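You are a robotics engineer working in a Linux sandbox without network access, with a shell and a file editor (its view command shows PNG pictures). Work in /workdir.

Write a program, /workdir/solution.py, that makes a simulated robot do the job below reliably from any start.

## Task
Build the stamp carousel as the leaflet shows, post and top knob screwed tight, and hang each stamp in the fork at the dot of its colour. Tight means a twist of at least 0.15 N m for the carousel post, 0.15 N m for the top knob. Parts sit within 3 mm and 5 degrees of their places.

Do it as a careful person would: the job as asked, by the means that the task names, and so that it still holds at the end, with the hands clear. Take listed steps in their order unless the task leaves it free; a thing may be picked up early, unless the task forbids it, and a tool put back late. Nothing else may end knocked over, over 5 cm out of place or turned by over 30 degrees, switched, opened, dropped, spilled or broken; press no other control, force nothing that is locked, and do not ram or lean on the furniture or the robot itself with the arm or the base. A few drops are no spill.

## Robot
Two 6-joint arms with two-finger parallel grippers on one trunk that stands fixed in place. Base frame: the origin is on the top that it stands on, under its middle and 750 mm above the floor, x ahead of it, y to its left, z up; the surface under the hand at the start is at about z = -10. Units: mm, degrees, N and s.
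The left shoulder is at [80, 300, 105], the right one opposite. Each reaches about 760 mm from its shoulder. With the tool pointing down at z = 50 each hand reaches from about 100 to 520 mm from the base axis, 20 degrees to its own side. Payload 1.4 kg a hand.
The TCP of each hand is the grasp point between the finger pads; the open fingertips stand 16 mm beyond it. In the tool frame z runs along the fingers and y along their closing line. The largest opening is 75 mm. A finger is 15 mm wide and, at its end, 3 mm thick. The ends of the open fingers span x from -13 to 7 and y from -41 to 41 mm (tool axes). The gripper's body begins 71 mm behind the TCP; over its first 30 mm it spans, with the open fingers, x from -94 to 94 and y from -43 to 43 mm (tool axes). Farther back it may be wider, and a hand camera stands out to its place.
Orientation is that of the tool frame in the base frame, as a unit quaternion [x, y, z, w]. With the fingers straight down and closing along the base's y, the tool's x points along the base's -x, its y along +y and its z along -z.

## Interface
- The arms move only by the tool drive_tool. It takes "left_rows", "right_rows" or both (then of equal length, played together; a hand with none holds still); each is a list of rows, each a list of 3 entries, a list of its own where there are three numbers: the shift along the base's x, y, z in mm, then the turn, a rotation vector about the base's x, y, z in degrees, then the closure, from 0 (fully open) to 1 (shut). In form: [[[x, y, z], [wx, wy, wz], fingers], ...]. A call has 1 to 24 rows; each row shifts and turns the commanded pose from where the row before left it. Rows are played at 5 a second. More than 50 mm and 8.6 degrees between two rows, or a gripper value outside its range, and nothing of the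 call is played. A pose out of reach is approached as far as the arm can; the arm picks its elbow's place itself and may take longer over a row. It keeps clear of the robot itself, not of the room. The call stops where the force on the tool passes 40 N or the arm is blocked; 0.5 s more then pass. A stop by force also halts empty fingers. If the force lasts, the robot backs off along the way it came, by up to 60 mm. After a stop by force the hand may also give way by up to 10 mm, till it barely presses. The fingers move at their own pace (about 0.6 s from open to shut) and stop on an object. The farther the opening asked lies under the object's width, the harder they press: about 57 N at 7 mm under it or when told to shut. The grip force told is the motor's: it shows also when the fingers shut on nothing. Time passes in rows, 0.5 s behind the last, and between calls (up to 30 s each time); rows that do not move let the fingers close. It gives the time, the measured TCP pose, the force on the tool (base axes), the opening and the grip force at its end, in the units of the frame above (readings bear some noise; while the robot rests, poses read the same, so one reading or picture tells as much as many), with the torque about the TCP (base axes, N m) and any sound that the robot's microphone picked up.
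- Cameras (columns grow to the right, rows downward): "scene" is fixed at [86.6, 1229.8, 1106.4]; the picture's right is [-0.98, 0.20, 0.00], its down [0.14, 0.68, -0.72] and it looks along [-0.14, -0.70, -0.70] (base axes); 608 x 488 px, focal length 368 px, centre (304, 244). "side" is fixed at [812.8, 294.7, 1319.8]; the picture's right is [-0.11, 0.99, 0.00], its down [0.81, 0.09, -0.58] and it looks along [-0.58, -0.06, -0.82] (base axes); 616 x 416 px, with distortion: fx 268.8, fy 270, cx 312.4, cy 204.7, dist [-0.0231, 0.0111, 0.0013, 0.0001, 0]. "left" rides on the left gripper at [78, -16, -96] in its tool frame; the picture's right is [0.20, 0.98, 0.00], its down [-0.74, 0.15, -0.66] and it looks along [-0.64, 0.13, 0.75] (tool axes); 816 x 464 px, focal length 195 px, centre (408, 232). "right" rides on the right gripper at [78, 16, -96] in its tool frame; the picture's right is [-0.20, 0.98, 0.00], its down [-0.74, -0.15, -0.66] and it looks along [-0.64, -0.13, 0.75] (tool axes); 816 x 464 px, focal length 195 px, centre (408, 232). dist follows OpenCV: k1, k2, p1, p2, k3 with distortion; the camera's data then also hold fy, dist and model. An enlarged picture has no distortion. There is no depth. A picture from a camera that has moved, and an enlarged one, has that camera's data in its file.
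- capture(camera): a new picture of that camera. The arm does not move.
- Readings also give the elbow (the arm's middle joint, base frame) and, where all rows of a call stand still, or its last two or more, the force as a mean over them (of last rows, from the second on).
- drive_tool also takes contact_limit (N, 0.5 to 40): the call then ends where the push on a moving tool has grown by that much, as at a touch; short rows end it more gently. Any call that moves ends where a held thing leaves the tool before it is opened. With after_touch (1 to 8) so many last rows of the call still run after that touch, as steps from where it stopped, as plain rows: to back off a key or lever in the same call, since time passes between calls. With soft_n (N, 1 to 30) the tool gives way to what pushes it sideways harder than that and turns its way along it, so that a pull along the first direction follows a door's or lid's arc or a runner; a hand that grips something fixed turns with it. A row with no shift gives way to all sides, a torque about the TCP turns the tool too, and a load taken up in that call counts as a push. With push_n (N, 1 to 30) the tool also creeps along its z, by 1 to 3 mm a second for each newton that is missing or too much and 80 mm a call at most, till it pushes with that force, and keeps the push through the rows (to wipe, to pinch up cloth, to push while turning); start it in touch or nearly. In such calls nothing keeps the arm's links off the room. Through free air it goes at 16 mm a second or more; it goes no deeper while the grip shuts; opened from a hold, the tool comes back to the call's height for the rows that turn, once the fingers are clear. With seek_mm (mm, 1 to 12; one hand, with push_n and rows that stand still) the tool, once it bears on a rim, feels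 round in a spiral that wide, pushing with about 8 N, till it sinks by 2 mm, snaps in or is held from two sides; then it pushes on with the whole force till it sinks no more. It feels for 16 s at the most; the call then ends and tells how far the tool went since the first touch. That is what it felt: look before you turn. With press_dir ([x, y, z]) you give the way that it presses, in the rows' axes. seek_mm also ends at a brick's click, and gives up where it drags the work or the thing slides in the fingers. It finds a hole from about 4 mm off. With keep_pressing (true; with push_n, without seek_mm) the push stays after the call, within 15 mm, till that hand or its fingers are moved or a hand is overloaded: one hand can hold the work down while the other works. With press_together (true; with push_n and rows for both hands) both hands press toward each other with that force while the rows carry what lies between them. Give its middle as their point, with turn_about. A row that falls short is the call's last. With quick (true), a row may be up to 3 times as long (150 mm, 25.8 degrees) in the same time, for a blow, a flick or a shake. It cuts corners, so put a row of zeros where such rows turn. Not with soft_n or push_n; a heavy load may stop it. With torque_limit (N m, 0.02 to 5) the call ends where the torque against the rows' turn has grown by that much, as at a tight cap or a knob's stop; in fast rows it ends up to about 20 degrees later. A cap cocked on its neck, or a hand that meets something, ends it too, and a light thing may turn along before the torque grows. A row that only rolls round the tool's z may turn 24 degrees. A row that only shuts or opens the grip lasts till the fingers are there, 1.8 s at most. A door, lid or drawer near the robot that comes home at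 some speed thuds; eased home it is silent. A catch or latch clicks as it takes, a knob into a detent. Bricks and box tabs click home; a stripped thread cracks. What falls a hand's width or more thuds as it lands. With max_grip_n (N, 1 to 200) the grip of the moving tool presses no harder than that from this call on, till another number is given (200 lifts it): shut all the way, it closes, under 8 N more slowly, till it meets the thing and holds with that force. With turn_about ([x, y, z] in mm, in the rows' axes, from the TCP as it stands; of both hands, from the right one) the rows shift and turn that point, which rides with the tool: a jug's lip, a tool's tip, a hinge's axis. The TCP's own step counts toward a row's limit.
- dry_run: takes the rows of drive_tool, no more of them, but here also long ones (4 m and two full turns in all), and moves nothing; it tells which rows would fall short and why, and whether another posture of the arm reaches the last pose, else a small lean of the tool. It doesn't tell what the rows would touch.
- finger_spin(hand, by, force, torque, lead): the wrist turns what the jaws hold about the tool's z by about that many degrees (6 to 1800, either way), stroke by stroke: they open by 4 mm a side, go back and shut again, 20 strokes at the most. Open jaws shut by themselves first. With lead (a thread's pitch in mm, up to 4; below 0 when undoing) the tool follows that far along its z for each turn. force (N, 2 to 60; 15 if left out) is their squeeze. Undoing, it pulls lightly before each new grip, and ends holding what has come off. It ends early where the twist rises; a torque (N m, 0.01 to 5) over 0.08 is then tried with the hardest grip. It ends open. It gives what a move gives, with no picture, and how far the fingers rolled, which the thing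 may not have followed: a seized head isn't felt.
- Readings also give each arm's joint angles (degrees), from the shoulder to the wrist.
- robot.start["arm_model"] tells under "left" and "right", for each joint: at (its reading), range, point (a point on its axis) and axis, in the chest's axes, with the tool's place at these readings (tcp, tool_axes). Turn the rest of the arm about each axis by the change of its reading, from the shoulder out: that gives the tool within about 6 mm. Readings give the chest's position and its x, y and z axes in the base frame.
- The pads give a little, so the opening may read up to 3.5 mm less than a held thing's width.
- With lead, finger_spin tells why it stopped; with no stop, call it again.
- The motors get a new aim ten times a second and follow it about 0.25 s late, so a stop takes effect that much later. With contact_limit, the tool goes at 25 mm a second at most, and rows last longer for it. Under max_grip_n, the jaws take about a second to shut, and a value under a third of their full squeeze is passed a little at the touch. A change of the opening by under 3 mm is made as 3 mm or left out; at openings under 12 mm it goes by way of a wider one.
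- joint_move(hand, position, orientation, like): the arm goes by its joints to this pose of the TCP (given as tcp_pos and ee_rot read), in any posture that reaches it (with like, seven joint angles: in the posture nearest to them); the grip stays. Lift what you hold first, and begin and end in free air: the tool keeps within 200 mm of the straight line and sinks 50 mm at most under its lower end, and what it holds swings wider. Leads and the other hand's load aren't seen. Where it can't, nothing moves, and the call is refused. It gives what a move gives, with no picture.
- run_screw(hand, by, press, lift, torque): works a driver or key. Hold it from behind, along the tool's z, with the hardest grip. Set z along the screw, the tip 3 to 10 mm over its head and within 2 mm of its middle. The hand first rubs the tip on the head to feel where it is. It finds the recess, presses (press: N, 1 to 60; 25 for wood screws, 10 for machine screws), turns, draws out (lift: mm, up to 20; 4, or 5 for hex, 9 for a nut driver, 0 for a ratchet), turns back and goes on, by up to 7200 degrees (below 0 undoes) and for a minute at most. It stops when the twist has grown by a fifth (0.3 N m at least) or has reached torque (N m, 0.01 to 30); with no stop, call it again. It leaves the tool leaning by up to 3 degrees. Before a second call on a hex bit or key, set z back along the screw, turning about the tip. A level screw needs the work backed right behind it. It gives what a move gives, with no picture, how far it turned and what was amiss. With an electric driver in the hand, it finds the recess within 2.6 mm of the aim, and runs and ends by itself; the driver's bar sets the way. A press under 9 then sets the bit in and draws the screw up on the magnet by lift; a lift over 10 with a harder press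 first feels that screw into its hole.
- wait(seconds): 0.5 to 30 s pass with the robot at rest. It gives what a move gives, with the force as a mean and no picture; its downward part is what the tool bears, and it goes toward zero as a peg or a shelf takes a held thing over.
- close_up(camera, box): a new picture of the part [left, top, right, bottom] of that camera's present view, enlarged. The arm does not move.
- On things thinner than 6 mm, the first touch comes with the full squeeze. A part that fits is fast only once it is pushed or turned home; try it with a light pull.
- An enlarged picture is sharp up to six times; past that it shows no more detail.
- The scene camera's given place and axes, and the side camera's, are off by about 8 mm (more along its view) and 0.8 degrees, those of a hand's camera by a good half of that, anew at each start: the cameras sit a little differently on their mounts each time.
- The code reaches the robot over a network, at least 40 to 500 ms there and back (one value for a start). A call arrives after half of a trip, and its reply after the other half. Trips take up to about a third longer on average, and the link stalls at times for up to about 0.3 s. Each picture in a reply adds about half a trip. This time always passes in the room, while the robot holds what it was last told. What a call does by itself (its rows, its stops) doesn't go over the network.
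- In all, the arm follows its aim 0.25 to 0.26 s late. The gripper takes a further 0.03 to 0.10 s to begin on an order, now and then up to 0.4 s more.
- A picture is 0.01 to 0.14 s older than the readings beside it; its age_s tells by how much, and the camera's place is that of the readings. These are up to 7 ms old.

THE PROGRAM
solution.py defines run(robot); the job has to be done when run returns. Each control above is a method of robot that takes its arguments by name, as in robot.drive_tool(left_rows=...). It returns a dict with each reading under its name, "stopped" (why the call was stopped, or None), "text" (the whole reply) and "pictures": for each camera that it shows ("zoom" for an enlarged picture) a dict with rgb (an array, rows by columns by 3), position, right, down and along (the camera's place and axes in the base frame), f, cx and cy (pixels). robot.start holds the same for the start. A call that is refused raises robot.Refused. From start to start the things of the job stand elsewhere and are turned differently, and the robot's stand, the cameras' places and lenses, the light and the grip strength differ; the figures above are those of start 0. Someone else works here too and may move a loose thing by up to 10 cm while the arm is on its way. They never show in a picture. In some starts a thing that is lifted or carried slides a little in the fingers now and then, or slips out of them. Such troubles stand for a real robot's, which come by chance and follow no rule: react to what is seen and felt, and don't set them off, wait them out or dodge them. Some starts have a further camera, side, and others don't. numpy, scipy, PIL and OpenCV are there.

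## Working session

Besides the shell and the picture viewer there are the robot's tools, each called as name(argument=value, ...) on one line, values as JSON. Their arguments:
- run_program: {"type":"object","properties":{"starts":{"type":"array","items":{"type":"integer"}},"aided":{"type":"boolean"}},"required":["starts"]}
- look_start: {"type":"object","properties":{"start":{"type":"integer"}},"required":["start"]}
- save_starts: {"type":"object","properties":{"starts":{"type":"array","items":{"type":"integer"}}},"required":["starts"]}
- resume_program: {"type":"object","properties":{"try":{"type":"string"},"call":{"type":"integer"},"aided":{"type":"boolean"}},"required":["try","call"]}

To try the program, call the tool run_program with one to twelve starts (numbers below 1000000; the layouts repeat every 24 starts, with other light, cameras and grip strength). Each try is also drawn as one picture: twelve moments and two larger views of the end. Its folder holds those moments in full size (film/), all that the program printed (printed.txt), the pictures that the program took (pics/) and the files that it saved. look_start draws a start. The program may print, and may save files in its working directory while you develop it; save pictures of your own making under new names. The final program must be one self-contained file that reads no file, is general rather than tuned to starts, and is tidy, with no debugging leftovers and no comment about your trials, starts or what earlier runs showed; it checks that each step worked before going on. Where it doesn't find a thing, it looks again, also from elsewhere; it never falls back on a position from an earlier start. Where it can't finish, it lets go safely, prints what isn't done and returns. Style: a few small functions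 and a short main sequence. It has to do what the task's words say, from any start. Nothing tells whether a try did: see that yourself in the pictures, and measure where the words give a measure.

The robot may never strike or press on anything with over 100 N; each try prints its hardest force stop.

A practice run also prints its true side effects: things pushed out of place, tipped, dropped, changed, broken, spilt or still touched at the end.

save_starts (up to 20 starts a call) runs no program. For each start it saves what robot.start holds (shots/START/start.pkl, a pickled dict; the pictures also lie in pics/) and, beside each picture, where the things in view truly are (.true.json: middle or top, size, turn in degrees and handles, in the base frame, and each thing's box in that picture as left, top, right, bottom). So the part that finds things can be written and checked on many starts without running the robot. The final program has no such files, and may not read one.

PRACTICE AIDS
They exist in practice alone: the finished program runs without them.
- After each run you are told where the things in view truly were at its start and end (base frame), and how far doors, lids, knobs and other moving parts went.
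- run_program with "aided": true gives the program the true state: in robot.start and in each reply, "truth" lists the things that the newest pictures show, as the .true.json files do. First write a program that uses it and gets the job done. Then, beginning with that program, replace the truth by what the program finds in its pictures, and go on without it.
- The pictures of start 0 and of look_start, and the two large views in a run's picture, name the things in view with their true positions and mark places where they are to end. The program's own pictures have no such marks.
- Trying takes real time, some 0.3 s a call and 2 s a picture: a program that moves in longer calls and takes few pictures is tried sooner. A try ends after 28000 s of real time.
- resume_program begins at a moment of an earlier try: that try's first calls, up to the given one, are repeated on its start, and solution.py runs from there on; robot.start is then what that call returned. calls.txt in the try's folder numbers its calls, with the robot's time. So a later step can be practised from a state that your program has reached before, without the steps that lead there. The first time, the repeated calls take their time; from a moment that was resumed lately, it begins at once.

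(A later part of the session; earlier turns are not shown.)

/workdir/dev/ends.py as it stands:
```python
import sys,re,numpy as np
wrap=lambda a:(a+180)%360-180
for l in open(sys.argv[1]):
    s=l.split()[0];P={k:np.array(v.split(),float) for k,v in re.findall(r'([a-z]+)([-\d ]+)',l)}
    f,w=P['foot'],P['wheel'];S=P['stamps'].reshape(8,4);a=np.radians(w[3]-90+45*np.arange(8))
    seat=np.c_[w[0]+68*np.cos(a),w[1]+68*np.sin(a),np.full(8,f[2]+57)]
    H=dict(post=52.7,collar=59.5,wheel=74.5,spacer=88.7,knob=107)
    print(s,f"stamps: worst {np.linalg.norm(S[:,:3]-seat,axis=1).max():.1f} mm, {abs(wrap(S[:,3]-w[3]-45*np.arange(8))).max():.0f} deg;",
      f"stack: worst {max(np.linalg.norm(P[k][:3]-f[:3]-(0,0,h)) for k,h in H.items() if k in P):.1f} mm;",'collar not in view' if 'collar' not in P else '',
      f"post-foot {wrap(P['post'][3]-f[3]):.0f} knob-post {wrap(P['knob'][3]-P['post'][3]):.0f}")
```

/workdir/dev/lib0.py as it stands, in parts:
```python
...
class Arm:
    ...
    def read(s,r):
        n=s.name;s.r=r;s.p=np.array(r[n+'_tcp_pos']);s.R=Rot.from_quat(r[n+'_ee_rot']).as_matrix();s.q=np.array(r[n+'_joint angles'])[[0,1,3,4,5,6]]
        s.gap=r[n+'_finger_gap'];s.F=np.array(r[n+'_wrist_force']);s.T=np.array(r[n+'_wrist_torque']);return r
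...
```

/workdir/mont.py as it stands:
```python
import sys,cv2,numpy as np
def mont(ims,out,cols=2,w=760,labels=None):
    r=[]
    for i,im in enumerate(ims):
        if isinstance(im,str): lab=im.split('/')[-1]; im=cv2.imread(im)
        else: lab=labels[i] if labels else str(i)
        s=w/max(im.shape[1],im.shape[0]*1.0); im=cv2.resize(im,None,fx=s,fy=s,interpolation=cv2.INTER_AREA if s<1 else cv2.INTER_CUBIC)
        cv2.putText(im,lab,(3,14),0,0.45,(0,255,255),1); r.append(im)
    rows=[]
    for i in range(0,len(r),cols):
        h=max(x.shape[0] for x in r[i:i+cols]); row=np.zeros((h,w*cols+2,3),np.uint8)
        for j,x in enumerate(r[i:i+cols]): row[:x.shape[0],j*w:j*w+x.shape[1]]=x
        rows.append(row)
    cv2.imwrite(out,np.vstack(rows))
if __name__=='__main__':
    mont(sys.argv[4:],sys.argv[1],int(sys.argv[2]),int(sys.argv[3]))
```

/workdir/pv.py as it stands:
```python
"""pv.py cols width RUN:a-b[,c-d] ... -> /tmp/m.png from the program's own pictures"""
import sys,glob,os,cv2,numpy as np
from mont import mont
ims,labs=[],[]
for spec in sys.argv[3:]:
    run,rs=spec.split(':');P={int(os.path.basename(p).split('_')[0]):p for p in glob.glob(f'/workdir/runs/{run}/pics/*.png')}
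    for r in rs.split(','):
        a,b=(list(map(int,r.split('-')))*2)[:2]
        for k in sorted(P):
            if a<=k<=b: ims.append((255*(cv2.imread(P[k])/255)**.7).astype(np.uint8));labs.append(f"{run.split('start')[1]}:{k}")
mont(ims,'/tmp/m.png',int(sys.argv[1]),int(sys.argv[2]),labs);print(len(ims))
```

run_program(starts=[301,302,303,304,305,306,307,308,309,310,311,312], aided=false)

```text
start 301: the program ran to its end; ended at 2329 s after 793 calls; force stops 0; side effects: none; picture: runs/037_start301/film.png
truly, at the start (base frame, mm): carousel foot middle [400.0, 151.0, 10.0], turned -143.0 degrees; brass collar middle [503.0, 214.0, 10.0], turned 38.0 degrees; red urgent stamp middle [211.0, -51.0, 34.0], turned -138.0 degrees; blue copy stamp middle [227.0, 44.0, 34.0], turned -138.0 degrees; green paid stamp middle [233.0, -127.0, 34.0], turned 119.0 degrees; yellow draft stamp middle [272.0, 116.0, 26.0], turned 123.0 degrees; purple filed stamp middle [171.0, -7.0, 34.0], turned -138.0 degrees; white sent stamp middle [369.0, -5.0, 7.0], turned -71.0 degrees; orange void stamp middle [130.0, 38.0, 34.0], turned -138.0 degrees; black checked stamp middle [309.0, 70.0, 26.0], turned -155.0 degrees; stamp wheel middle [595.0, 285.0, 14.0], turned -138.0 degrees; nylon spacer middle [481.0, 363.0, 9.0], turned -138.0 degrees; carousel post middle [547.0, 114.0, 9.0], turned 20.0 degrees; top knob middle [465.0, 448.0, 9.0], turned -134.0 degrees; carousel parts board middle [564.0, 293.0, 6.0], turned -138.0 degrees; stamp board middle [219.0, -4.0, 0.0], turned -138.0 degrees
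truly, at the end (base frame, mm): carousel foot middle [400.0, 151.0, 10.0], turned -143.0 degrees; red urgent stamp middle [384.0, 217.0, 67.0], turned -168.0 degrees; blue copy stamp middle [342.0, 187.0, 67.0], turned -121.0 degrees; green paid stamp middle [333.0, 136.0, 67.0], turned -77.0 degrees; yellow draft stamp middle [363.0, 94.0, 67.0], turned -32.0 degrees; purple filed stamp middle [414.0, 86.0, 67.0], turned 14.0 degrees; white sent stamp middle [457.0, 115.0, 67.0], turned 58.0 degrees; orange void stamp middle [465.0, 166.0, 67.0], turned 104.0 degrees; black checked stamp middle [434.0, 208.0, 67.0], turned 147.0 degrees; stamp wheel middle [399.0, 151.0, 85.0], turned -167.0 degrees; nylon spacer middle [399.0, 151.0, 99.0], turned 173.0 degrees; carousel post middle [400.0, 151.0, 63.0], turned -170.0 degrees; top knob middle [400.0, 151.0, 117.0], turned 180.0 degrees; stamp board middle [219.0, -4.0, 0.0], turned -138.0 degrees; carousel parts board middle [565.0, 293.0, 6.0], turned -138.0 degrees; carousel leaflet middle [591.0, -53.0, 129.0], turned -140.0 degrees
Setback with the post: the post is not where it was
The post is tightened with 0.33 N m.
The knob is tightened with 0.47 N m.
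The carousel is built and all stamps hang.

start 302: the program ran to its end; ended at 2150 s after 797 calls; force stops 0; side effects: none; picture: runs/037_start302/film.png
truly, at the start (base frame, mm): carousel foot middle [352.0, 97.0, 9.0], turned -43.0 degrees; brass collar middle [493.0, 240.0, 9.0], turned -44.0 degrees; red urgent stamp middle [214.0, -61.0, 33.0], turned 61.0 degrees; blue copy stamp middle [240.0, 22.0, 33.0], turned -180.0 degrees; green paid stamp middle [275.0, -97.0, 33.0], turned -133.0 degrees; yellow draft stamp middle [195.0, 82.0, 33.0], turned -133.0 degrees; purple filed stamp middle [176.0, -28.0, 33.0], turned 81.0 degrees; white sent stamp middle [419.0, -12.0, 25.0], turned -122.0 degrees; orange void stamp middle [73.0, 98.0, 25.0], turned 104.0 degrees; black checked stamp middle [297.0, -6.0, 33.0], turned 92.0 degrees; stamp wheel middle [585.0, 313.0, 13.0], turned -133.0 degrees; nylon spacer middle [482.0, 516.0, 0.0], turned -87.0 degrees; carousel post middle [550.0, 92.0, 4.0], turned -89.0 degrees; top knob middle [520.0, 472.0, 16.0], turned 114.0 degrees; carousel parts board middle [553.0, 318.0, 5.0], turned -133.0 degrees; stamp board middle [235.0, -8.0, -1.0], turned -133.0 degrees
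truly, at the end (base frame, mm): carousel foot middle [351.0, 97.0, 9.0], turned -44.0 degrees; red urgent stamp middle [348.0, 164.0, 66.0], turned -179.0 degrees; blue copy stamp middle [300.0, 142.0, 66.0], turned -131.0 degrees; green paid stamp middle [282.0, 93.0, 66.0], turned -88.0 degrees; yellow draft stamp middle [305.0, 46.0, 66.0], turned -41.0 degrees; purple filed stamp middle [356.0, 30.0, 66.0], turned 3.0 degrees; white sent stamp middle [402.0, 52.0, 66.0], turned 48.0 degrees; orange void stamp middle [418.0, 101.0, 66.0], turned 92.0 degrees; black checked stamp middle [395.0, 147.0, 66.0], turned 138.0 degrees; stamp wheel middle [351.0, 97.0, 84.0], turned -177.0 degrees; nylon spacer middle [351.0, 97.0, 98.0], turned -157.0 degrees; carousel post middle [351.0, 97.0, 62.0], turned -20.0 degrees; top knob middle [351.0, 97.0, 116.0], turned 54.0 degrees; stamp board middle [235.0, -8.0, -1.0], turned -133.0 degrees; carousel parts board middle [554.0, 317.0, 5.0], turned -133.0 degrees; carousel leaflet middle [590.0, -52.0, 128.0], turned -133.0 degrees
truly, parts that move: desktop drawer slides from 0 (shut) to 200 (open) mm: 200 at the start, 200 to 200 on the way, 200 at the end
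Setback with the post: stopped in row 9 (left hand): the held thing left the tool; the commanded pose is now the measured one
The post is tightened with 0.35 N m.
The knob is tightened with 0.43 N m.
The carousel is built and all stamps hang.

start 303: the program ran to its end; ended at 1862 s after 683 calls; force stops 0; side effects: none; picture: runs/037_start303/film.png
truly, at the start (base frame, mm): carousel foot middle [350.0, 141.0, 10.0], turned -53.0 degrees; brass collar middle [351.0, 288.0, 1.0], turned -83.0 degrees; red urgent stamp middle [155.0, -11.0, 34.0], turned 33.0 degrees; blue copy stamp middle [174.0, 127.0, 34.0], turned -155.0 degrees; green paid stamp middle [195.0, -37.0, 34.0], turned -139.0 degrees; yellow draft stamp middle [135.0, 149.0, 34.0], turned -139.0 degrees; purple filed stamp middle [124.0, 47.0, 34.0], turned -69.0 degrees; white sent stamp middle [252.0, 12.0, 34.0], turned -139.0 degrees; orange void stamp middle [5.0, 139.0, 26.0], turned 179.0 degrees; black checked stamp middle [246.0, 75.0, 34.0], turned 116.0 degrees; stamp wheel middle [567.0, 346.0, 13.0], turned -132.0 degrees; nylon spacer middle [513.0, 498.0, 9.0], turned -19.0 degrees; carousel post middle [501.0, 180.0, 8.0], turned -179.0 degrees; top knob middle [476.0, 459.0, 16.0], turned -92.0 degrees; carousel parts board middle [536.0, 350.0, 5.0], turned -132.0 degrees; carousel leaflet middle [513.0, -27.0, 128.0], turned -139.0 degrees
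truly, at the end (base frame, mm): carousel foot middle [350.0, 143.0, 10.0], turned -55.0 degrees; brass collar middle [350.0, 142.0, 69.0], turned -109.0 degrees; red urgent stamp middle [399.0, 188.0, 67.0], turned 137.0 degrees; blue copy stamp middle [351.0, 211.0, 67.0], turned 178.0 degrees; green paid stamp middle [302.0, 194.0, 67.0], turned -138.0 degrees; yellow draft stamp middle [281.0, 145.0, 67.0], turned -91.0 degrees; purple filed stamp middle [300.0, 97.0, 67.0], turned -46.0 degrees; white sent stamp middle [347.0, 74.0, 67.0], turned 0.0 degrees; orange void stamp middle [396.0, 94.0, 67.0], turned 43.0 degrees; black checked stamp middle [416.0, 141.0, 67.0], turned 88.0 degrees; stamp wheel middle [349.0, 143.0, 84.0], turned 133.0 degrees; nylon spacer middle [349.0, 143.0, 99.0], turned -124.0 degrees; carousel post middle [350.0, 143.0, 63.0], turned 77.0 degrees; top knob middle [350.0, 143.0, 117.0], turned -163.0 degrees; carousel parts board middle [536.0, 350.0, 5.0], turned -132.0 degrees; carousel leaflet middle [513.0, -27.0, 128.0], turned -139.0 degrees
The post is tightened with 0.20 N m.
Setback with the collar: the collar is not where it was
The knob is tightened with 0.52 N m.
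The carousel is built and all stamps hang.

start 304: the program ran to its end; ended at 1819 s after 674 calls; force stops 0; side effects: none; picture: runs/037_start304/film.png
truly, at the start (base frame, mm): carousel foot middle [378.0, 122.0, 9.0], turned -134.0 degrees; brass collar middle [416.0, 262.0, 9.0], turned 111.0 degrees; red urgent stamp middle [168.0, -48.0, 33.0], turned -140.0 degrees; green paid stamp middle [206.0, -94.0, 33.0], turned -140.0 degrees; yellow draft stamp middle [149.0, 93.0, 33.0], turned -140.0 degrees; orange void stamp middle [-7.0, 154.0, 25.0], turned -15.0 degrees; stamp wheel middle [564.0, 275.0, 13.0], turned -140.0 degrees; nylon spacer middle [495.0, 421.0, 8.0], turned 59.0 degrees; carousel post middle [536.0, 139.0, 54.0], turned -140.0 degrees; top knob middle [456.0, 494.0, 8.0], turned 150.0 degrees; carousel parts board middle [534.0, 283.0, 5.0], turned -140.0 degrees; carousel leaflet middle [480.0, -106.0, 128.0], turned -144.0 degrees; stamp board middle [178.0, -1.0, -1.0], turned -140.0 degrees; desktop drawer middle [363.0, 316.0, -277.0], slid to 200.0 (shut 0.0, open 200.0)
truly, at the end (base frame, mm): carousel foot middle [378.0, 123.0, 9.0], turned -134.0 degrees; brass collar middle [378.0, 122.0, 69.0], turned 81.0 degrees; red urgent stamp middle [366.0, 190.0, 67.0], turned -171.0 degrees; blue copy stamp middle [323.0, 162.0, 67.0], turned -125.0 degrees; green paid stamp middle [312.0, 110.0, 67.0], turned -80.0 degrees; yellow draft stamp middle [338.0, 67.0, 67.0], turned -36.0 degrees; purple filed stamp middle [390.0, 55.0, 67.0], turned 9.0 degrees; white sent stamp middle [433.0, 83.0, 67.0], turned 55.0 degrees; orange void stamp middle [444.0, 133.0, 67.0], turned 101.0 degrees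; black checked stamp middle [416.0, 177.0, 67.0], turned 146.0 degrees; stamp wheel middle [378.0, 123.0, 84.0], turned -170.0 degrees; nylon spacer middle [378.0, 123.0, 98.0], turned -5.0 degrees; carousel post middle [378.0, 123.0, 62.0], turned -155.0 degrees; top knob middle [378.0, 123.0, 117.0], turned 88.0 degrees; carousel parts board middle [534.0, 285.0, 5.0], turned -140.0 degrees; carousel leaflet middle [480.0, -106.0, 128.0], turned -144.0 degrees
truly, parts that move: desktop drawer slides from 0 (shut) to 200 (open) mm: 200 at the start, 200 to 200 on the way, 200 at the end
The post is tightened with 0.34 N m.
The knob is tightened with 0.42 N m.
The carousel is built and all stamps hang.

start 305: the program ran to its end; ended at 1648 s after 638 calls; force stops 0; side effects: none; picture: runs/037_start305/film.png
truly, at the start (base frame, mm): carousel foot middle [328.0, 163.0, 7.0], turned 36.0 degrees; brass collar middle [515.0, 188.0, 7.0], turned 63.0 degrees; red urgent stamp middle [211.0, -55.0, 31.0], turned -137.0 degrees; blue copy stamp middle [208.0, 28.0, 31.0], turned 38.0 degrees; green paid stamp middle [252.0, -99.0, 31.0], turned -137.0 degrees; yellow draft stamp middle [185.0, 85.0, 31.0], turned -137.0 degrees; purple filed stamp middle [151.0, -9.0, 31.0], turned 150.0 degrees; white sent stamp middle [339.0, 12.0, 23.0], turned -122.0 degrees; orange void stamp middle [107.0, 28.0, 31.0], turned 143.0 degrees; black checked stamp middle [289.0, -37.0, 31.0], turned 82.0 degrees; stamp wheel middle [586.0, 298.0, 11.0], turned -136.0 degrees; carousel post middle [528.0, 106.0, 2.0], turned 54.0 degrees; top knob middle [479.0, 532.0, 6.0], turned 132.0 degrees; carousel parts board middle [555.0, 304.0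, 3.0], turned -136.0 degrees; stamp board middle [219.0, -7.0, -3.0], turned -137.0 degrees; carousel leaflet middle [581.0, -53.0, 126.0], turned -138.0 degrees
truly, at the end (base frame, mm): carousel foot middle [328.0, 164.0, 7.0], turned 36.0 degrees; red urgent stamp middle [312.0, 230.0, 64.0], turned -167.0 degrees; blue copy stamp middle [271.0, 198.0, 64.0], turned -123.0 degrees; green paid stamp middle [263.0, 147.0, 64.0], turned -74.0 degrees; yellow draft stamp middle [294.0, 106.0, 64.0], turned -29.0 degrees; purple filed stamp middle [345.0, 99.0, 64.0], turned 14.0 degrees; white sent stamp middle [387.0, 130.0, 64.0], turned 59.0 degrees; orange void stamp middle [394.0, 181.0, 64.0], turned 104.0 degrees; black checked stamp middle [363.0, 221.0, 64.0], turned 148.0 degrees; stamp wheel middle [329.0, 164.0, 82.0], turned -165.0 degrees; nylon spacer middle [329.0, 164.0, 96.0], turned 171.0 degrees; top knob middle [328.0, 164.0, 114.0], turned 51.0 degrees; carousel parts board middle [555.0, 305.0, 3.0], turned -136.0 degrees; stamp board middle [219.0, -7.0, -3.0], turned -137.0 degrees; carousel leaflet middle [581.0, -53.0, 126.0], turned -138.0 degrees; network board middle [327.0, -283.0, -263.0], turned -139.0 degrees
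The post is tightened with 0.24 N m.
The knob is tightened with 0.46 N m.
Setback with the green stamp: the green stamp does not sit right
The carousel is built and all stamps hang.

start 306: the program ran to its end; ended at 1817 s after 649 calls; force stops 0; side effects: none; picture: runs/037_start306/film.png
truly, at the start (base frame, mm): carousel foot middle [398.0, 145.0, 6.0], turned -131.0 degrees; brass collar middle [422.0, 338.0, 6.0], turned -135.0 degrees; red urgent stamp middle [218.0, -42.0, 30.0], turned -135.0 degrees; blue copy stamp middle [229.0, 54.0, 30.0], turned -135.0 degrees; green paid stamp middle [228.0, -125.0, 27.0], turned 25.0 degrees; yellow draft stamp middle [279.0, 113.0, 22.0], turned -132.0 degrees; purple filed stamp middle [175.0, 0.0, 30.0], turned -135.0 degrees; white sent stamp middle [396.0, -9.0, 22.0], turned -65.0 degrees; orange void stamp middle [80.0, 27.0, 28.0], turned -116.0 degrees; black checked stamp middle [344.0, 51.0, 22.0], turned 140.0 degrees; stamp wheel middle [584.0, 315.0, 10.0], turned -135.0 degrees; carousel post middle [568.0, 178.0, 51.0], turned -135.0 degrees; top knob middle [410.0, 546.0, 5.0], turned -3.0 degrees; carousel parts board middle [553.0, 320.0, 2.0], turned -135.0 degrees; stamp board middle [224.0, 6.0, -4.0], turned -135.0 degrees; carousel leaflet middle [617.0, -8.0, 125.0], turned -135.0 degrees
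truly, at the end (base frame, mm): carousel foot middle [398.0, 146.0, 6.0], turned -133.0 degrees; brass collar middle [398.0, 146.0, 66.0], turned -173.0 degrees; red urgent stamp middle [394.0, 215.0, 63.0], turned -177.0 degrees; blue copy stamp middle [347.0, 191.0, 63.0], turned -130.0 degrees; green paid stamp middle [331.0, 141.0, 63.0], turned -84.0 degrees; yellow draft stamp middle [353.0, 95.0, 63.0], turned -41.0 degrees; purple filed stamp middle [402.0, 79.0, 63.0], turned 4.0 degrees; white sent stamp middle [448.0, 101.0, 63.0], turned 50.0 degrees; orange void stamp middle [465.0, 150.0, 63.0], turned 94.0 degrees; black checked stamp middle [442.0, 197.0, 63.0], turned 138.0 degrees; stamp wheel middle [398.0, 146.0, 81.0], turned -176.0 degrees; nylon spacer middle [398.0, 146.0, 95.0], turned -106.0 degrees; carousel post middle [398.0, 146.0, 59.0], turned -151.0 degrees; top knob middle [398.0, 146.0, 113.0], turned -71.0 degrees; carousel parts board middle [553.0, 320.0, 2.0], turned -135.0 degrees; stamp board middle [224.0, 6.0, -4.0], turned -135.0 degrees
The post is tightened with 0.22 N m.
The knob is tightened with 0.57 N m.
The carousel is built and all stamps hang.

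start 307: the program ran to its end; ended at 2222 s after 760 calls; force stops 0; side effects: none; picture: runs/037_start307/film.png
truly, at the start (base frame, mm): carousel foot middle [258.0, -25.0, 5.0], turned 123.0 degrees; brass collar middle [165.0, 161.0, 4.0], turned -92.0 degrees; red urgent stamp middle [322.0, -300.0, 21.0], turned 4.0 degrees; blue copy stamp middle [266.0, -187.0, 29.0], turned -27.0 degrees; green paid stamp middle [367.0, -248.0, 29.0], turned -85.0 degrees; yellow draft stamp middle [181.0, -187.0, 29.0], turned -85.0 degrees; purple filed stamp middle [247.0, -258.0, 29.0], turned -85.0 degrees; white sent stamp middle [384.0, -145.0, 29.0], turned 77.0 degrees; orange void stamp middle [207.0, -347.0, 2.0], turned -161.0 degrees; black checked stamp middle [325.0, -153.0, 29.0], turned 21.0 degrees; stamp wheel middle [299.0, 255.0, 8.0], turned -92.0 degrees; carousel post middle [382.0, 144.0, 49.0], turned -92.0 degrees; top knob middle [150.0, 328.0, 11.0], turned 127.0 degrees; carousel parts board middle [273.0, 237.0, 0.0], turned -92.0 degrees; stamp board middle [274.0, -217.0, -5.0], turned -85.0 degrees; carousel leaflet middle [536.0, 28.0, 123.0], turned -93.0 degrees
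truly, at the end (base frame, mm): carousel foot middle [259.0, -26.0, 5.0], turned 122.0 degrees; brass collar middle [259.0, -26.0, 64.0], turned -128.0 degrees; red urgent stamp middle [213.0, 23.0, 62.0], turned -139.0 degrees; blue copy stamp middle [190.0, -23.0, 62.0], turned -92.0 degrees; green paid stamp middle [209.0, -72.0, 62.0], turned -47.0 degrees; yellow draft stamp middle [256.0, -94.0, 62.0], turned -3.0 degrees; purple filed stamp middle [304.0, -76.0, 62.0], turned 43.0 degrees; white sent stamp middle [326.0, -31.0, 62.0], turned 88.0 degrees; orange void stamp middle [309.0, 18.0, 62.0], turned 132.0 degrees; black checked stamp middle [262.0, 41.0, 62.0], turned 177.0 degrees; stamp wheel middle [259.0, -27.0, 79.0], turned -138.0 degrees; nylon spacer middle [258.0, -26.0, 93.0], turned -129.0 degrees; carousel post middle [259.0, -26.0, 57.0], turned -123.0 degrees; top knob middle [259.0, -26.0, 112.0], turned 110.0 degrees; carousel parts board middle [272.0, 240.0, 0.0], turned -92.0 degrees; stamp board middle [274.0, -217.0, -5.0], turned -85.0 degrees
The post is tightened with 0.25 N m.
The knob is tightened with 0.54 N m.
The carousel is built and all stamps hang.

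start 308: the program ran to its end; ended at 2109 s after 722 calls; force stops 0; side effects: none; picture: runs/037_start308/film.png
truly, at the start (base frame, mm): carousel foot middle [304.0, 177.0, 8.0], turned 140.0 degrees; brass collar middle [384.0, 295.0, 8.0], turned 73.0 degrees; red urgent stamp middle [163.0, -37.0, 32.0], turned -10.0 degrees; blue copy stamp middle [182.0, 78.0, 32.0], turned -137.0 degrees; green paid stamp middle [207.0, -62.0, 32.0], turned -137.0 degrees; yellow draft stamp middle [141.0, 122.0, 32.0], turned -137.0 degrees; purple filed stamp middle [85.0, -45.0, 5.0], turned -21.0 degrees; white sent stamp middle [298.0, 24.0, 30.0], turned -172.0 degrees; orange void stamp middle [-46.0, 160.0, 24.0], turned -24.0 degrees; black checked stamp middle [250.0, 117.0, 11.0], turned -12.0 degrees; stamp wheel middle [536.0, 307.0, 12.0], turned -136.0 degrees; nylon spacer middle [457.0, 509.0, -1.0], turned -118.0 degrees; carousel post middle [518.0, 170.0, 53.0], turned -136.0 degrees; top knob middle [503.0, 447.0, 15.0], turned -127.0 degrees; carousel parts board middle [505.0, 313.0, 4.0], turned -136.0 degrees; carousel leaflet middle [531.0, -29.0, 127.0], turned -139.0 degrees
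truly, at the end (base frame, mm): carousel foot middle [305.0, 177.0, 8.0], turned 139.0 degrees; brass collar middle [305.0, 177.0, 68.0], turned 38.0 degrees; red urgent stamp middle [289.0, 243.0, 65.0], turned -167.0 degrees; blue copy stamp middle [246.0, 212.0, 65.0], turned -121.0 degrees; green paid stamp middle [237.0, 161.0, 65.0], turned -76.0 degrees; yellow draft stamp middle [270.0, 119.0, 65.0], turned -30.0 degrees; purple filed stamp middle [322.0, 113.0, 65.0], turned 13.0 degrees; white sent stamp middle [364.0, 143.0, 65.0], turned 60.0 degrees; orange void stamp middle [370.0, 195.0, 65.0], turned 104.0 degrees; black checked stamp middle [339.0, 236.0, 65.0], turned 148.0 degrees; stamp wheel middle [305.0, 178.0, 83.0], turned -166.0 degrees; nylon spacer middle [305.0, 177.0, 97.0], turned 171.0 degrees; carousel post middle [305.0, 177.0, 61.0], turned -152.0 degrees; top knob middle [305.0, 177.0, 115.0], turned -178.0 degrees; carousel parts board middle [505.0, 313.0, 4.0], turned -136.0 degrees; carousel leaflet middle [531.0, -29.0, 127.0], turned -139.0 degrees
The post is tightened with 0.27 N m.
The knob is tightened with 0.50 N m.
The carousel is built and all stamps hang.

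start 309: the program ran to its end; ended at 2050 s after 743 calls; force stops 0; side effects: none; picture: runs/037_start309/film.png
truly, at the start (base frame, mm): carousel foot middle [383.0, 155.0, 13.0], turned -128.0 degrees; brass collar middle [426.0, 265.0, 5.0], turned 16.0 degrees; red urgent stamp middle [197.0, -118.0, 10.0], turned 157.0 degrees; blue copy stamp middle [325.0, 60.0, 29.0], turned -140.0 degrees; green paid stamp middle [263.0, -121.0, 37.0], turned -147.0 degrees; yellow draft stamp middle [222.0, 43.0, 37.0], turned -51.0 degrees; purple filed stamp middle [196.0, -9.0, 37.0], turned -137.0 degrees; white sent stamp middle [397.0, 7.0, 29.0], turned 163.0 degrees; orange void stamp middle [156.0, 36.0, 37.0], turned -137.0 degrees; black checked stamp middle [293.0, -1.0, 37.0], turned -137.0 degrees; stamp wheel middle [617.0, 288.0, 17.0], turned -137.0 degrees; nylon spacer middle [481.0, 487.0, 4.0], turned -33.0 degrees; carousel post middle [596.0, 152.0, 58.0], turned -137.0 degrees; top knob middle [598.0, 452.0, 20.0], turned 130.0 degrees; carousel parts board middle [587.0, 295.0, 9.0], turned -137.0 degrees; stamp board middle [244.0, -5.0, 3.0], turned -137.0 degrees
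truly, at the end (base frame, mm): carousel foot middle [381.0, 153.0, 13.0], turned -131.0 degrees; brass collar middle [381.0, 153.0, 73.0], turned -11.0 degrees; red urgent stamp middle [343.0, 211.0, 70.0], turned -148.0 degrees; blue copy stamp middle [313.0, 168.0, 70.0], turned -104.0 degrees; green paid stamp middle [323.0, 117.0, 70.0], turned -58.0 degrees; yellow draft stamp middle [365.0, 87.0, 70.0], turned -12.0 degrees; purple filed stamp middle [417.0, 96.0, 70.0], turned 32.0 degrees; white sent stamp middle [446.0, 138.0, 70.0], turned 76.0 degrees; orange void stamp middle [438.0, 189.0, 70.0], turned 120.0 degrees; black checked stamp middle [396.0, 220.0, 70.0], turned 164.0 degrees; stamp wheel middle [380.0, 153.0, 88.0], turned -148.0 degrees; nylon spacer middle [381.0, 153.0, 102.0], turned -62.0 degrees; carousel post middle [381.0, 153.0, 66.0], turned -154.0 degrees; top knob middle [381.0, 153.0, 120.0], turned 75.0 degrees; stamp board middle [244.0, -5.0, 3.0], turned -137.0 degrees; carousel parts board middle [587.0, 295.0, 9.0], turned -137.0 degrees
The post is tightened with 0.26 N m.
The knob is tightened with 0.39 N m.
The carousel is built and all stamps hang.

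start 310: the program ran to its end; ended at 2449 s after 813 calls; force stops 0; side effects: none; picture: runs/037_start310/film.png
truly, at the start (base frame, mm): carousel foot middle [425.0, 148.0, 7.0], turned 130.0 degrees; brass collar middle [490.0, 236.0, 4.0], turned -115.0 degrees; red urgent stamp middle [232.0, -39.0, 31.0], turned -139.0 degrees; blue copy stamp middle [303.0, 123.0, 23.0], turned 40.0 degrees; green paid stamp middle [223.0, -146.0, 4.0], turned -33.0 degrees; yellow draft stamp middle [220.0, 83.0, 31.0], turned 23.0 degrees; purple filed stamp middle [173.0, -21.0, 31.0], turned 62.0 degrees; white sent stamp middle [317.0, -28.0, 31.0], turned 172.0 degrees; orange void stamp middle [55.0, 120.0, 23.0], turned -34.0 degrees; black checked stamp middle [346.0, 68.0, 23.0], turned -176.0 degrees; stamp wheel middle [631.0, 286.0, 10.0], turned -139.0 degrees; nylon spacer middle [491.0, 496.0, -2.0], turned 64.0 degrees; carousel post middle [605.0, 150.0, 52.0], turned -139.0 degrees; top knob middle [548.0, 380.0, 13.0], turned 133.0 degrees; carousel parts board middle [600.0, 294.0, 2.0], turned -139.0 degrees; brown postal box front bottom flap middle [383.0, 342.0, -160.0], turned to 0.0 degrees (shut 90.0, open 0.0)
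truly, at the end (base frame, mm): carousel foot middle [424.0, 147.0, 7.0], turned 127.0 degrees; red urgent stamp middle [408.0, 214.0, 64.0], turned -167.0 degrees; blue copy stamp middle [366.0, 184.0, 64.0], turned -121.0 degrees; green paid stamp middle [358.0, 132.0, 64.0], turned -75.0 degrees; yellow draft stamp middle [388.0, 91.0, 64.0], turned -30.0 degrees; purple filed stamp middle [439.0, 82.0, 64.0], turned 14.0 degrees; white sent stamp middle [481.0, 112.0, 64.0], turned 58.0 degrees; orange void stamp middle [489.0, 164.0, 64.0], turned 103.0 degrees; black checked stamp middle [459.0, 205.0, 64.0], turned 148.0 degrees; stamp wheel middle [424.0, 148.0, 81.0], turned -167.0 degrees; nylon spacer middle [424.0, 148.0, 96.0], turned 1.0 degrees; carousel post middle [424.0, 147.0, 60.0], turned -156.0 degrees; top knob middle [424.0, 147.0, 114.0], turned 91.0 degrees; stamp board middle [242.0, 8.0, -3.0], turned -139.0 degrees; carousel leaflet middle [578.0, -69.0, 125.0], turned -137.0 degrees; carousel parts board middle [600.0, 294.0, 2.0], turned -139.0 degrees
truly, parts that move: brown postal box front bottom flap turns from 90 (shut) to 0 (open) degrees: 0 at the start, 0 to 0 on the way, 0 at the end
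The post is tightened with 0.29 N m.
The knob is tightened with 0.43 N m.
Setback with the green stamp: stopped in row 5 (left hand): the held thing left the tool; the commanded pose is now the measured one
The carousel is built and all stamps hang.

start 311: the program ran to its end; ended at 2026 s after 759 calls; force stops 0; side effects: none; picture: runs/037_start311/film.png
truly, at the start (base frame, mm): carousel foot middle [324.0, -96.0, 9.0], turned -92.0 degrees; brass collar middle [289.0, 11.0, 8.0], turned -27.0 degrees; red urgent stamp middle [385.0, -404.0, 33.0], turned -177.0 degrees; blue copy stamp middle [333.0, -309.0, 33.0], turned -88.0 degrees; green paid stamp middle [455.0, -382.0, 33.0], turned -88.0 degrees; yellow draft stamp middle [273.0, -311.0, 33.0], turned -88.0 degrees; purple filed stamp middle [335.0, -385.0, 33.0], turned -88.0 degrees; white sent stamp middle [453.0, -306.0, 33.0], turned -88.0 degrees; orange void stamp middle [232.0, -458.0, 7.0], turned 131.0 degrees; black checked stamp middle [341.0, -216.0, 25.0], turned 168.0 degrees; stamp wheel middle [342.0, 135.0, 12.0], turned -84.0 degrees; nylon spacer middle [166.0, 204.0, 4.0], turned -65.0 degrees; carousel post middle [438.0, 37.0, 54.0], turned -84.0 degrees; top knob middle [48.0, 126.0, 7.0], turned -82.0 degrees; stamp board middle [364.0, -346.0, -1.0], turned -88.0 degrees; carousel parts board middle [318.0, 115.0, 4.0], turned -84.0 degrees
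truly, at the end (base frame, mm): carousel foot middle [323.0, -96.0, 9.0], turned -92.0 degrees; brass collar middle [323.0, -96.0, 69.0], turned -43.0 degrees; red urgent stamp middle [254.0, -87.0, 66.0], turned -97.0 degrees; blue copy stamp middle [267.0, -138.0, 66.0], turned -53.0 degrees; green paid stamp middle [313.0, -164.0, 66.0], turned -9.0 degrees; yellow draft stamp middle [364.0, -152.0, 66.0], turned 37.0 degrees; purple filed stamp middle [390.0, -106.0, 66.0], turned 83.0 degrees; white sent stamp middle [377.0, -54.0, 66.0], turned 127.0 degrees; orange void stamp middle [331.0, -29.0, 66.0], turned 172.0 degrees; black checked stamp middle [281.0, -42.0, 66.0], turned -141.0 degrees; stamp wheel middle [323.0, -96.0, 84.0], turned -98.0 degrees; nylon spacer middle [323.0, -96.0, 98.0], turned 121.0 degrees; top knob middle [323.0, -96.0, 116.0], turned 139.0 degrees; stamp board middle [364.0, -346.0, -1.0], turned -88.0 degrees; carousel parts board middle [318.0, 114.0, 4.0], turned -84.0 degrees; carousel leaflet middle [609.0, -105.0, 128.0], turned -86.0 degrees
The post is tightened with 0.21 N m.
The knob is tightened with 0.48 N m.
The carousel is built and all stamps hang.

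start 312: the program ran to its end; ended at 2163 s after 690 calls; force stops 0; side effects: none; picture: runs/037_start312/film.png
truly, at the start (base frame, mm): carousel foot middle [300.0, 230.0, 8.0], turned -134.0 degrees; brass collar middle [396.0, 276.0, -1.0], turned 67.0 degrees; red urgent stamp middle [132.0, -27.0, 29.0], turned -108.0 degrees; blue copy stamp middle [209.0, 176.0, 24.0], turned 16.0 degrees; green paid stamp middle [147.0, -95.0, 5.0], turned 121.0 degrees; yellow draft stamp middle [145.0, 152.0, 32.0], turned -140.0 degrees; purple filed stamp middle [126.0, 57.0, 32.0], turned -140.0 degrees; white sent stamp middle [284.0, 25.0, 32.0], turned -124.0 degrees; orange void stamp middle [73.0, 77.0, 32.0], turned -80.0 degrees; black checked stamp middle [280.0, 99.0, 24.0], turned -71.0 degrees; stamp wheel middle [558.0, 337.0, 11.0], turned -140.0 degrees; nylon spacer middle [423.0, 578.0, -2.0], turned -167.0 degrees; carousel post middle [517.0, 150.0, 2.0], turned 77.0 degrees; top knob middle [455.0, 474.0, 6.0], turned 128.0 degrees; carousel parts board middle [527.0, 346.0, 3.0], turned -140.0 degrees; carousel leaflet middle [522.0, -26.0, 126.0], turned -140.0 degrees
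truly, at the end (base frame, mm): carousel foot middle [299.0, 230.0, 8.0], turned -135.0 degrees; brass collar middle [299.0, 230.0, 67.0], turned 66.0 degrees; red urgent stamp middle [289.0, 298.0, 65.0], turned -172.0 degrees; blue copy stamp middle [245.0, 271.0, 65.0], turned -127.0 degrees; green paid stamp middle [233.0, 221.0, 65.0], turned -82.0 degrees; yellow draft stamp middle [259.0, 175.0, 65.0], turned -35.0 degrees; purple filed stamp middle [309.0, 162.0, 65.0], turned 10.0 degrees; white sent stamp middle [354.0, 190.0, 65.0], turned 53.0 degrees; orange void stamp middle [367.0, 241.0, 65.0], turned 99.0 degrees; black checked stamp middle [340.0, 284.0, 65.0], turned 144.0 degrees; stamp wheel middle [299.0, 230.0, 82.0], turned -171.0 degrees; nylon spacer middle [300.0, 230.0, 96.0], turned 145.0 degrees; carousel post middle [299.0, 230.0, 60.0], turned 21.0 degrees; top knob middle [299.0, 230.0, 115.0], turned 82.0 degrees; carousel parts board middle [528.0, 345.0, 3.0], turned -140.0 degrees; carousel leaflet middle [522.0, -27.0, 126.0], turned -140.0 degrees
The post is tightened with 0.29 N m.
The knob is tightened with 0.61 N m.
The carousel is built and all stamps hang.
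```

```bash
cd /workdir && cp solution.py solution_037_clean.py && cat > dev/end37.txt <<'E'
301 foot 400 151 10 -143 stamps 384 217 67 -168 342 187 67 -121 333 136 67 -77 363 94 67 -32 414 86 67 14 457 115 67 58 465 166 67 104 434 208 67 147 wheel 399 151 85 -167 spacer 399 151 99 173 post 400 151 63 -170 knob 400 151 117 180
302 foot 351 97 9 -44 stamps 348 164 66 -179 300 142 66 -131 282 93 66 -88 305 46 66 -41 356 30 66 3 402 52 66 48 418 101 66 92 395 147 66 138 wheel 351 97 84 -177 spacer 351 97 98 -157 post 351 97 62 -20 knob 351 97 116 54
303 foot 350 143 10 -55 collar 350 142 69 -109 stamps 399 188 67 137 351 211 67 178 302 194 67 -138 281 145 67 -91 300 97 67 -46 347 74 67 0 396 94 67 43 416 141 67 88 wheel 349 143 84 133 spacer 349 143 99 -124 post 350 143 63 77 knob 350 143 117 -163
304 foot 378 123 9 -134 collar 378 122 69 81 stamps 366 190 67 -171 323 162 67 -125 312 110 67 -80 338 67 67 -36 390 55 67 9 433 83 67 55 444 133 67 101 416 177 67 146 wheel 378 123 84 -170 spacer 378 123 98 -5 post 378 123 62 -155 knob 378 123 117 88
305 foot 328 164 7 36 stamps 312 230 64 -167 271 198 64 -123 263 147 64 -74 294 106 64 -29 345 99 64 14 387 130 64 59 394 181 64 104 363 221 64 148 wheel 329 164 82 -165 spacer 329 164 96 171 knob 328 164 114 51
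306 foot 398 146 6 -133 collar 398 146 66 -173 stamps 394 215 63 -177 347 191 63 -130 331 141 63 -84 353 95 63 -41 402 79 63 4 448 101 63 50 465 150 63 94 442 197 63 138 wheel 398 146 81 -176 spacer 398 146 95 -106 post 398 146 59 -151 knob 398 146 113 -71
307 foot 259 -26 5 122 collar 259 -26 64 -128 stamps 213 23 62 -139 190 -23 62 -92 209 -72 62 -47 256 -94 62 -3 304 -76 62 43 326 -31 62 88 309 18 62 132 262 41 62 177 wheel 259 -27 79 -138 spacer 258 -26 93 -129 post 259 -26 57 -123 knob 259 -26 112 110
308 foot 305 177 8 139 collar 305 177 68 38 stamps 289 243 65 -167 246 212 65 -121 237 161 65 -76 270 119 65 -30 322 113 65 13 364 143 65 60 370 195 65 104 339 236 65 148 wheel 305 178 83 -166 spacer 305 177 97 171 post 305 177 61 -152 knob 305 177 115 -178
309 foot 381 153 13 -131 collar 381 153 73 -11 stamps 343 211 70 -148 313 168 70 -104 323 117 70 -58 365 87 70 -12 417 96 70 32 446 138 70 76 438 189 70 120 396 220 70 164 wheel 380 153 88 -148 spacer 381 153 102 -62 post 381 153 66 -154 knob 381 153 120 75
310 foot 424 147 7 127 stamps 408 214 64 -167 366 184 64 -121 358 132 64 -75 388 91 64 -30 439 82 64 14 481 112 64 58 489 164 64 103 459 205 64 148 wheel 424 148 81 -167 spacer 424 148 96 1 post 424 147 60 -156 knob 424 147 114 91
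311 foot 323 -96 9 -92 collar 323 -96 69 -43 stamps 254 -87 66 -97 267 -138 66 -53 313 -164 66 -9 364 -152 66 37 390 -106 66 83 377 -54 66 127 331 -29 66 172 281 -42 66 -141 wheel 323 -96 84 -98 spacer 323 -96 98 121 knob 323 -96 116 139
312 foot 299 230 8 -135 collar 299 230 67 66 stamps 289 298 65 -172 245 271 65 -127 233 221 65 -82 259 175 65 -35 309 162 65 10 354 190 65 53 367 241 65 99 340 284 65 144 wheel 299 230 82 -171 spacer 300 230 96 145 post 299 230 60 21 knob 299 230 115 82
E
python3 - <<'E'
s=open('dev/ends.py').read();s=s[:s.index(",'collar not in view'")]+", 'not in view:',[k for k in H if k not in P])\n";open('dev/ends.py','w').write(s)
E
python3 dev/ends.py dev/end37.txt
for s in 301 302 303 305 310; do echo $s $(ls runs/037_start$s/pics/*.png | sed 's/.*\///; s/.png//' | awk -F_ '$1>50{a[++n]=$0} END{for(i=1;i<=n;i++) if(a[i]!~/zoom/){for(j=i-4;j<=i+2;j++)printf "%s ",a[j];break}; for(i=n;i>0;i--) if(a[i]!~/zoom/){printf "... ";for(j=i;j<=i+3;j++)printf "%s ",a[j];break}}'); done
```

```text
301 stamps: worst 1.3 mm, 1 deg; stack: worst 1.1 mm; not in view: ['collar']
302 stamps: worst 1.7 mm, 2 deg; stack: worst 0.5 mm; not in view: ['collar']
303 stamps: worst 1.4 mm, 4 deg; stack: worst 1.1 mm; not in view: []
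304 stamps: worst 2.3 mm, 1 deg; stack: worst 1.1 mm; not in view: []
305 stamps: worst 1.9 mm, 3 deg; stack: worst 1.1 mm; not in view: ['post', 'collar']
306 stamps: worst 1.4 mm, 2 deg; stack: worst 0.5 mm; not in view: []
307 stamps: worst 1.6 mm, 1 deg; stack: worst 1.2 mm; not in view: []
308 stamps: worst 2.1 mm, 1 deg; stack: worst 1.1 mm; not in view: []
309 stamps: worst 1.2 mm, 3 deg; stack: worst 1.1 mm; not in view: []
310 stamps: worst 1.4 mm, 2 deg; stack: worst 1.1 mm; not in view: ['collar']
311 stamps: worst 2.0 mm, 2 deg; stack: worst 0.5 mm; not in view: ['post']
312 stamps: worst 2.0 mm, 1 deg; stack: worst 1.2 mm; not in view: []
301 105_zoom 116_zoom 118_zoom 127_zoom 129_left 131_zoom 133_left ... 186_left 188_zoom 190_zoom 192_zoom
302 108_zoom 111_zoom 113_zoom 129_zoom 141_left 143_zoom 145_left ... 195_left 197_zoom 199_zoom 202_zoom
303 154_zoom 247_zoom 248_zoom 250_zoom 252_left 254_zoom 256_left ... 304_left 306_zoom 308_zoom 310_zoom
305 475_zoom 479_zoom 482_zoom 483_zoom 485_left 487_zoom 489_zoom ... 485_left 487_zoom 489_zoom 490_zoom
310 536_zoom 537_zoom 539_zoom 545_zoom 557_left 559_zoom 561_zoom ... 610_left 612_zoom 614_zoom 617_zoom
```

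```bash
cd /workdir && python3 pv.py 5 290 037_start301:116,118,127,129,188 037_start302:111,113,129,141,197 037_start303:248,250,306 037_start305:483,490 037_start310:539,545,557,612,614
```

```text
20
```

View /tmp/m.png

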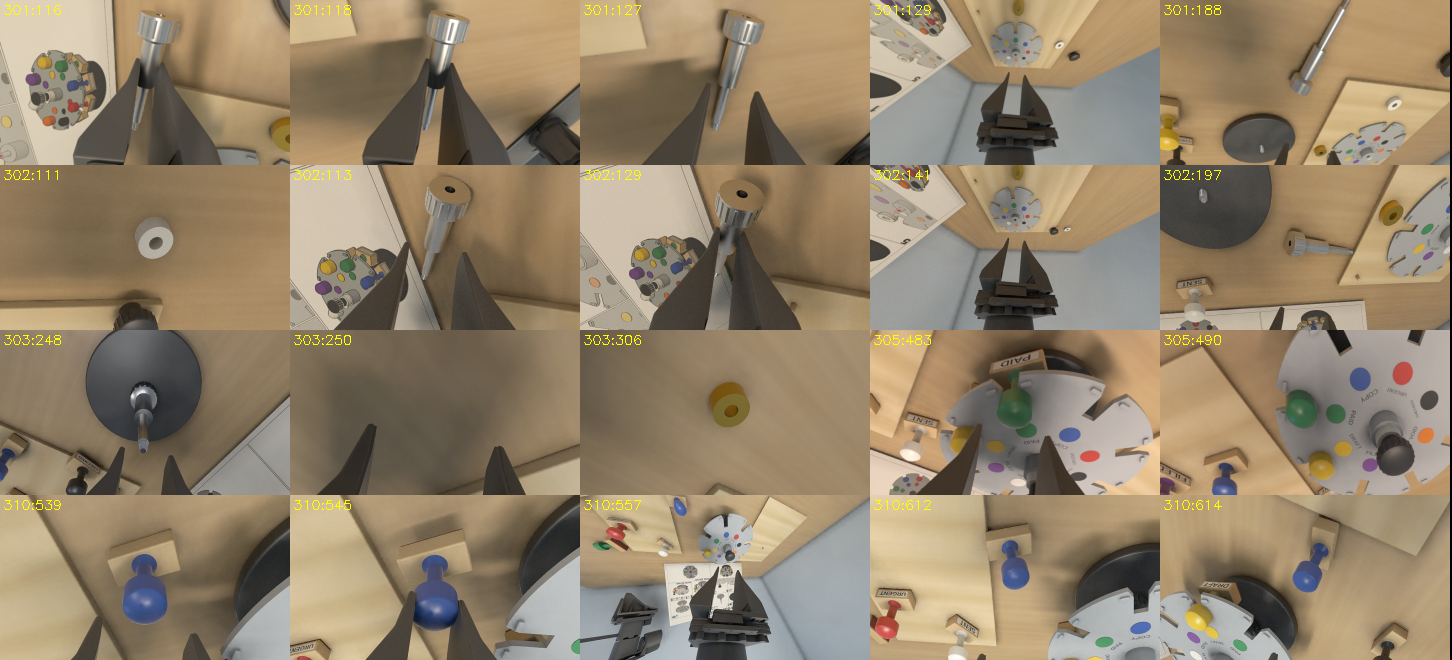

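```bash
cd /workdir
md5sum solution.py
```

```text
b815c88f3d9cb8c4a8d7c5cc32902bef  solution.py
```

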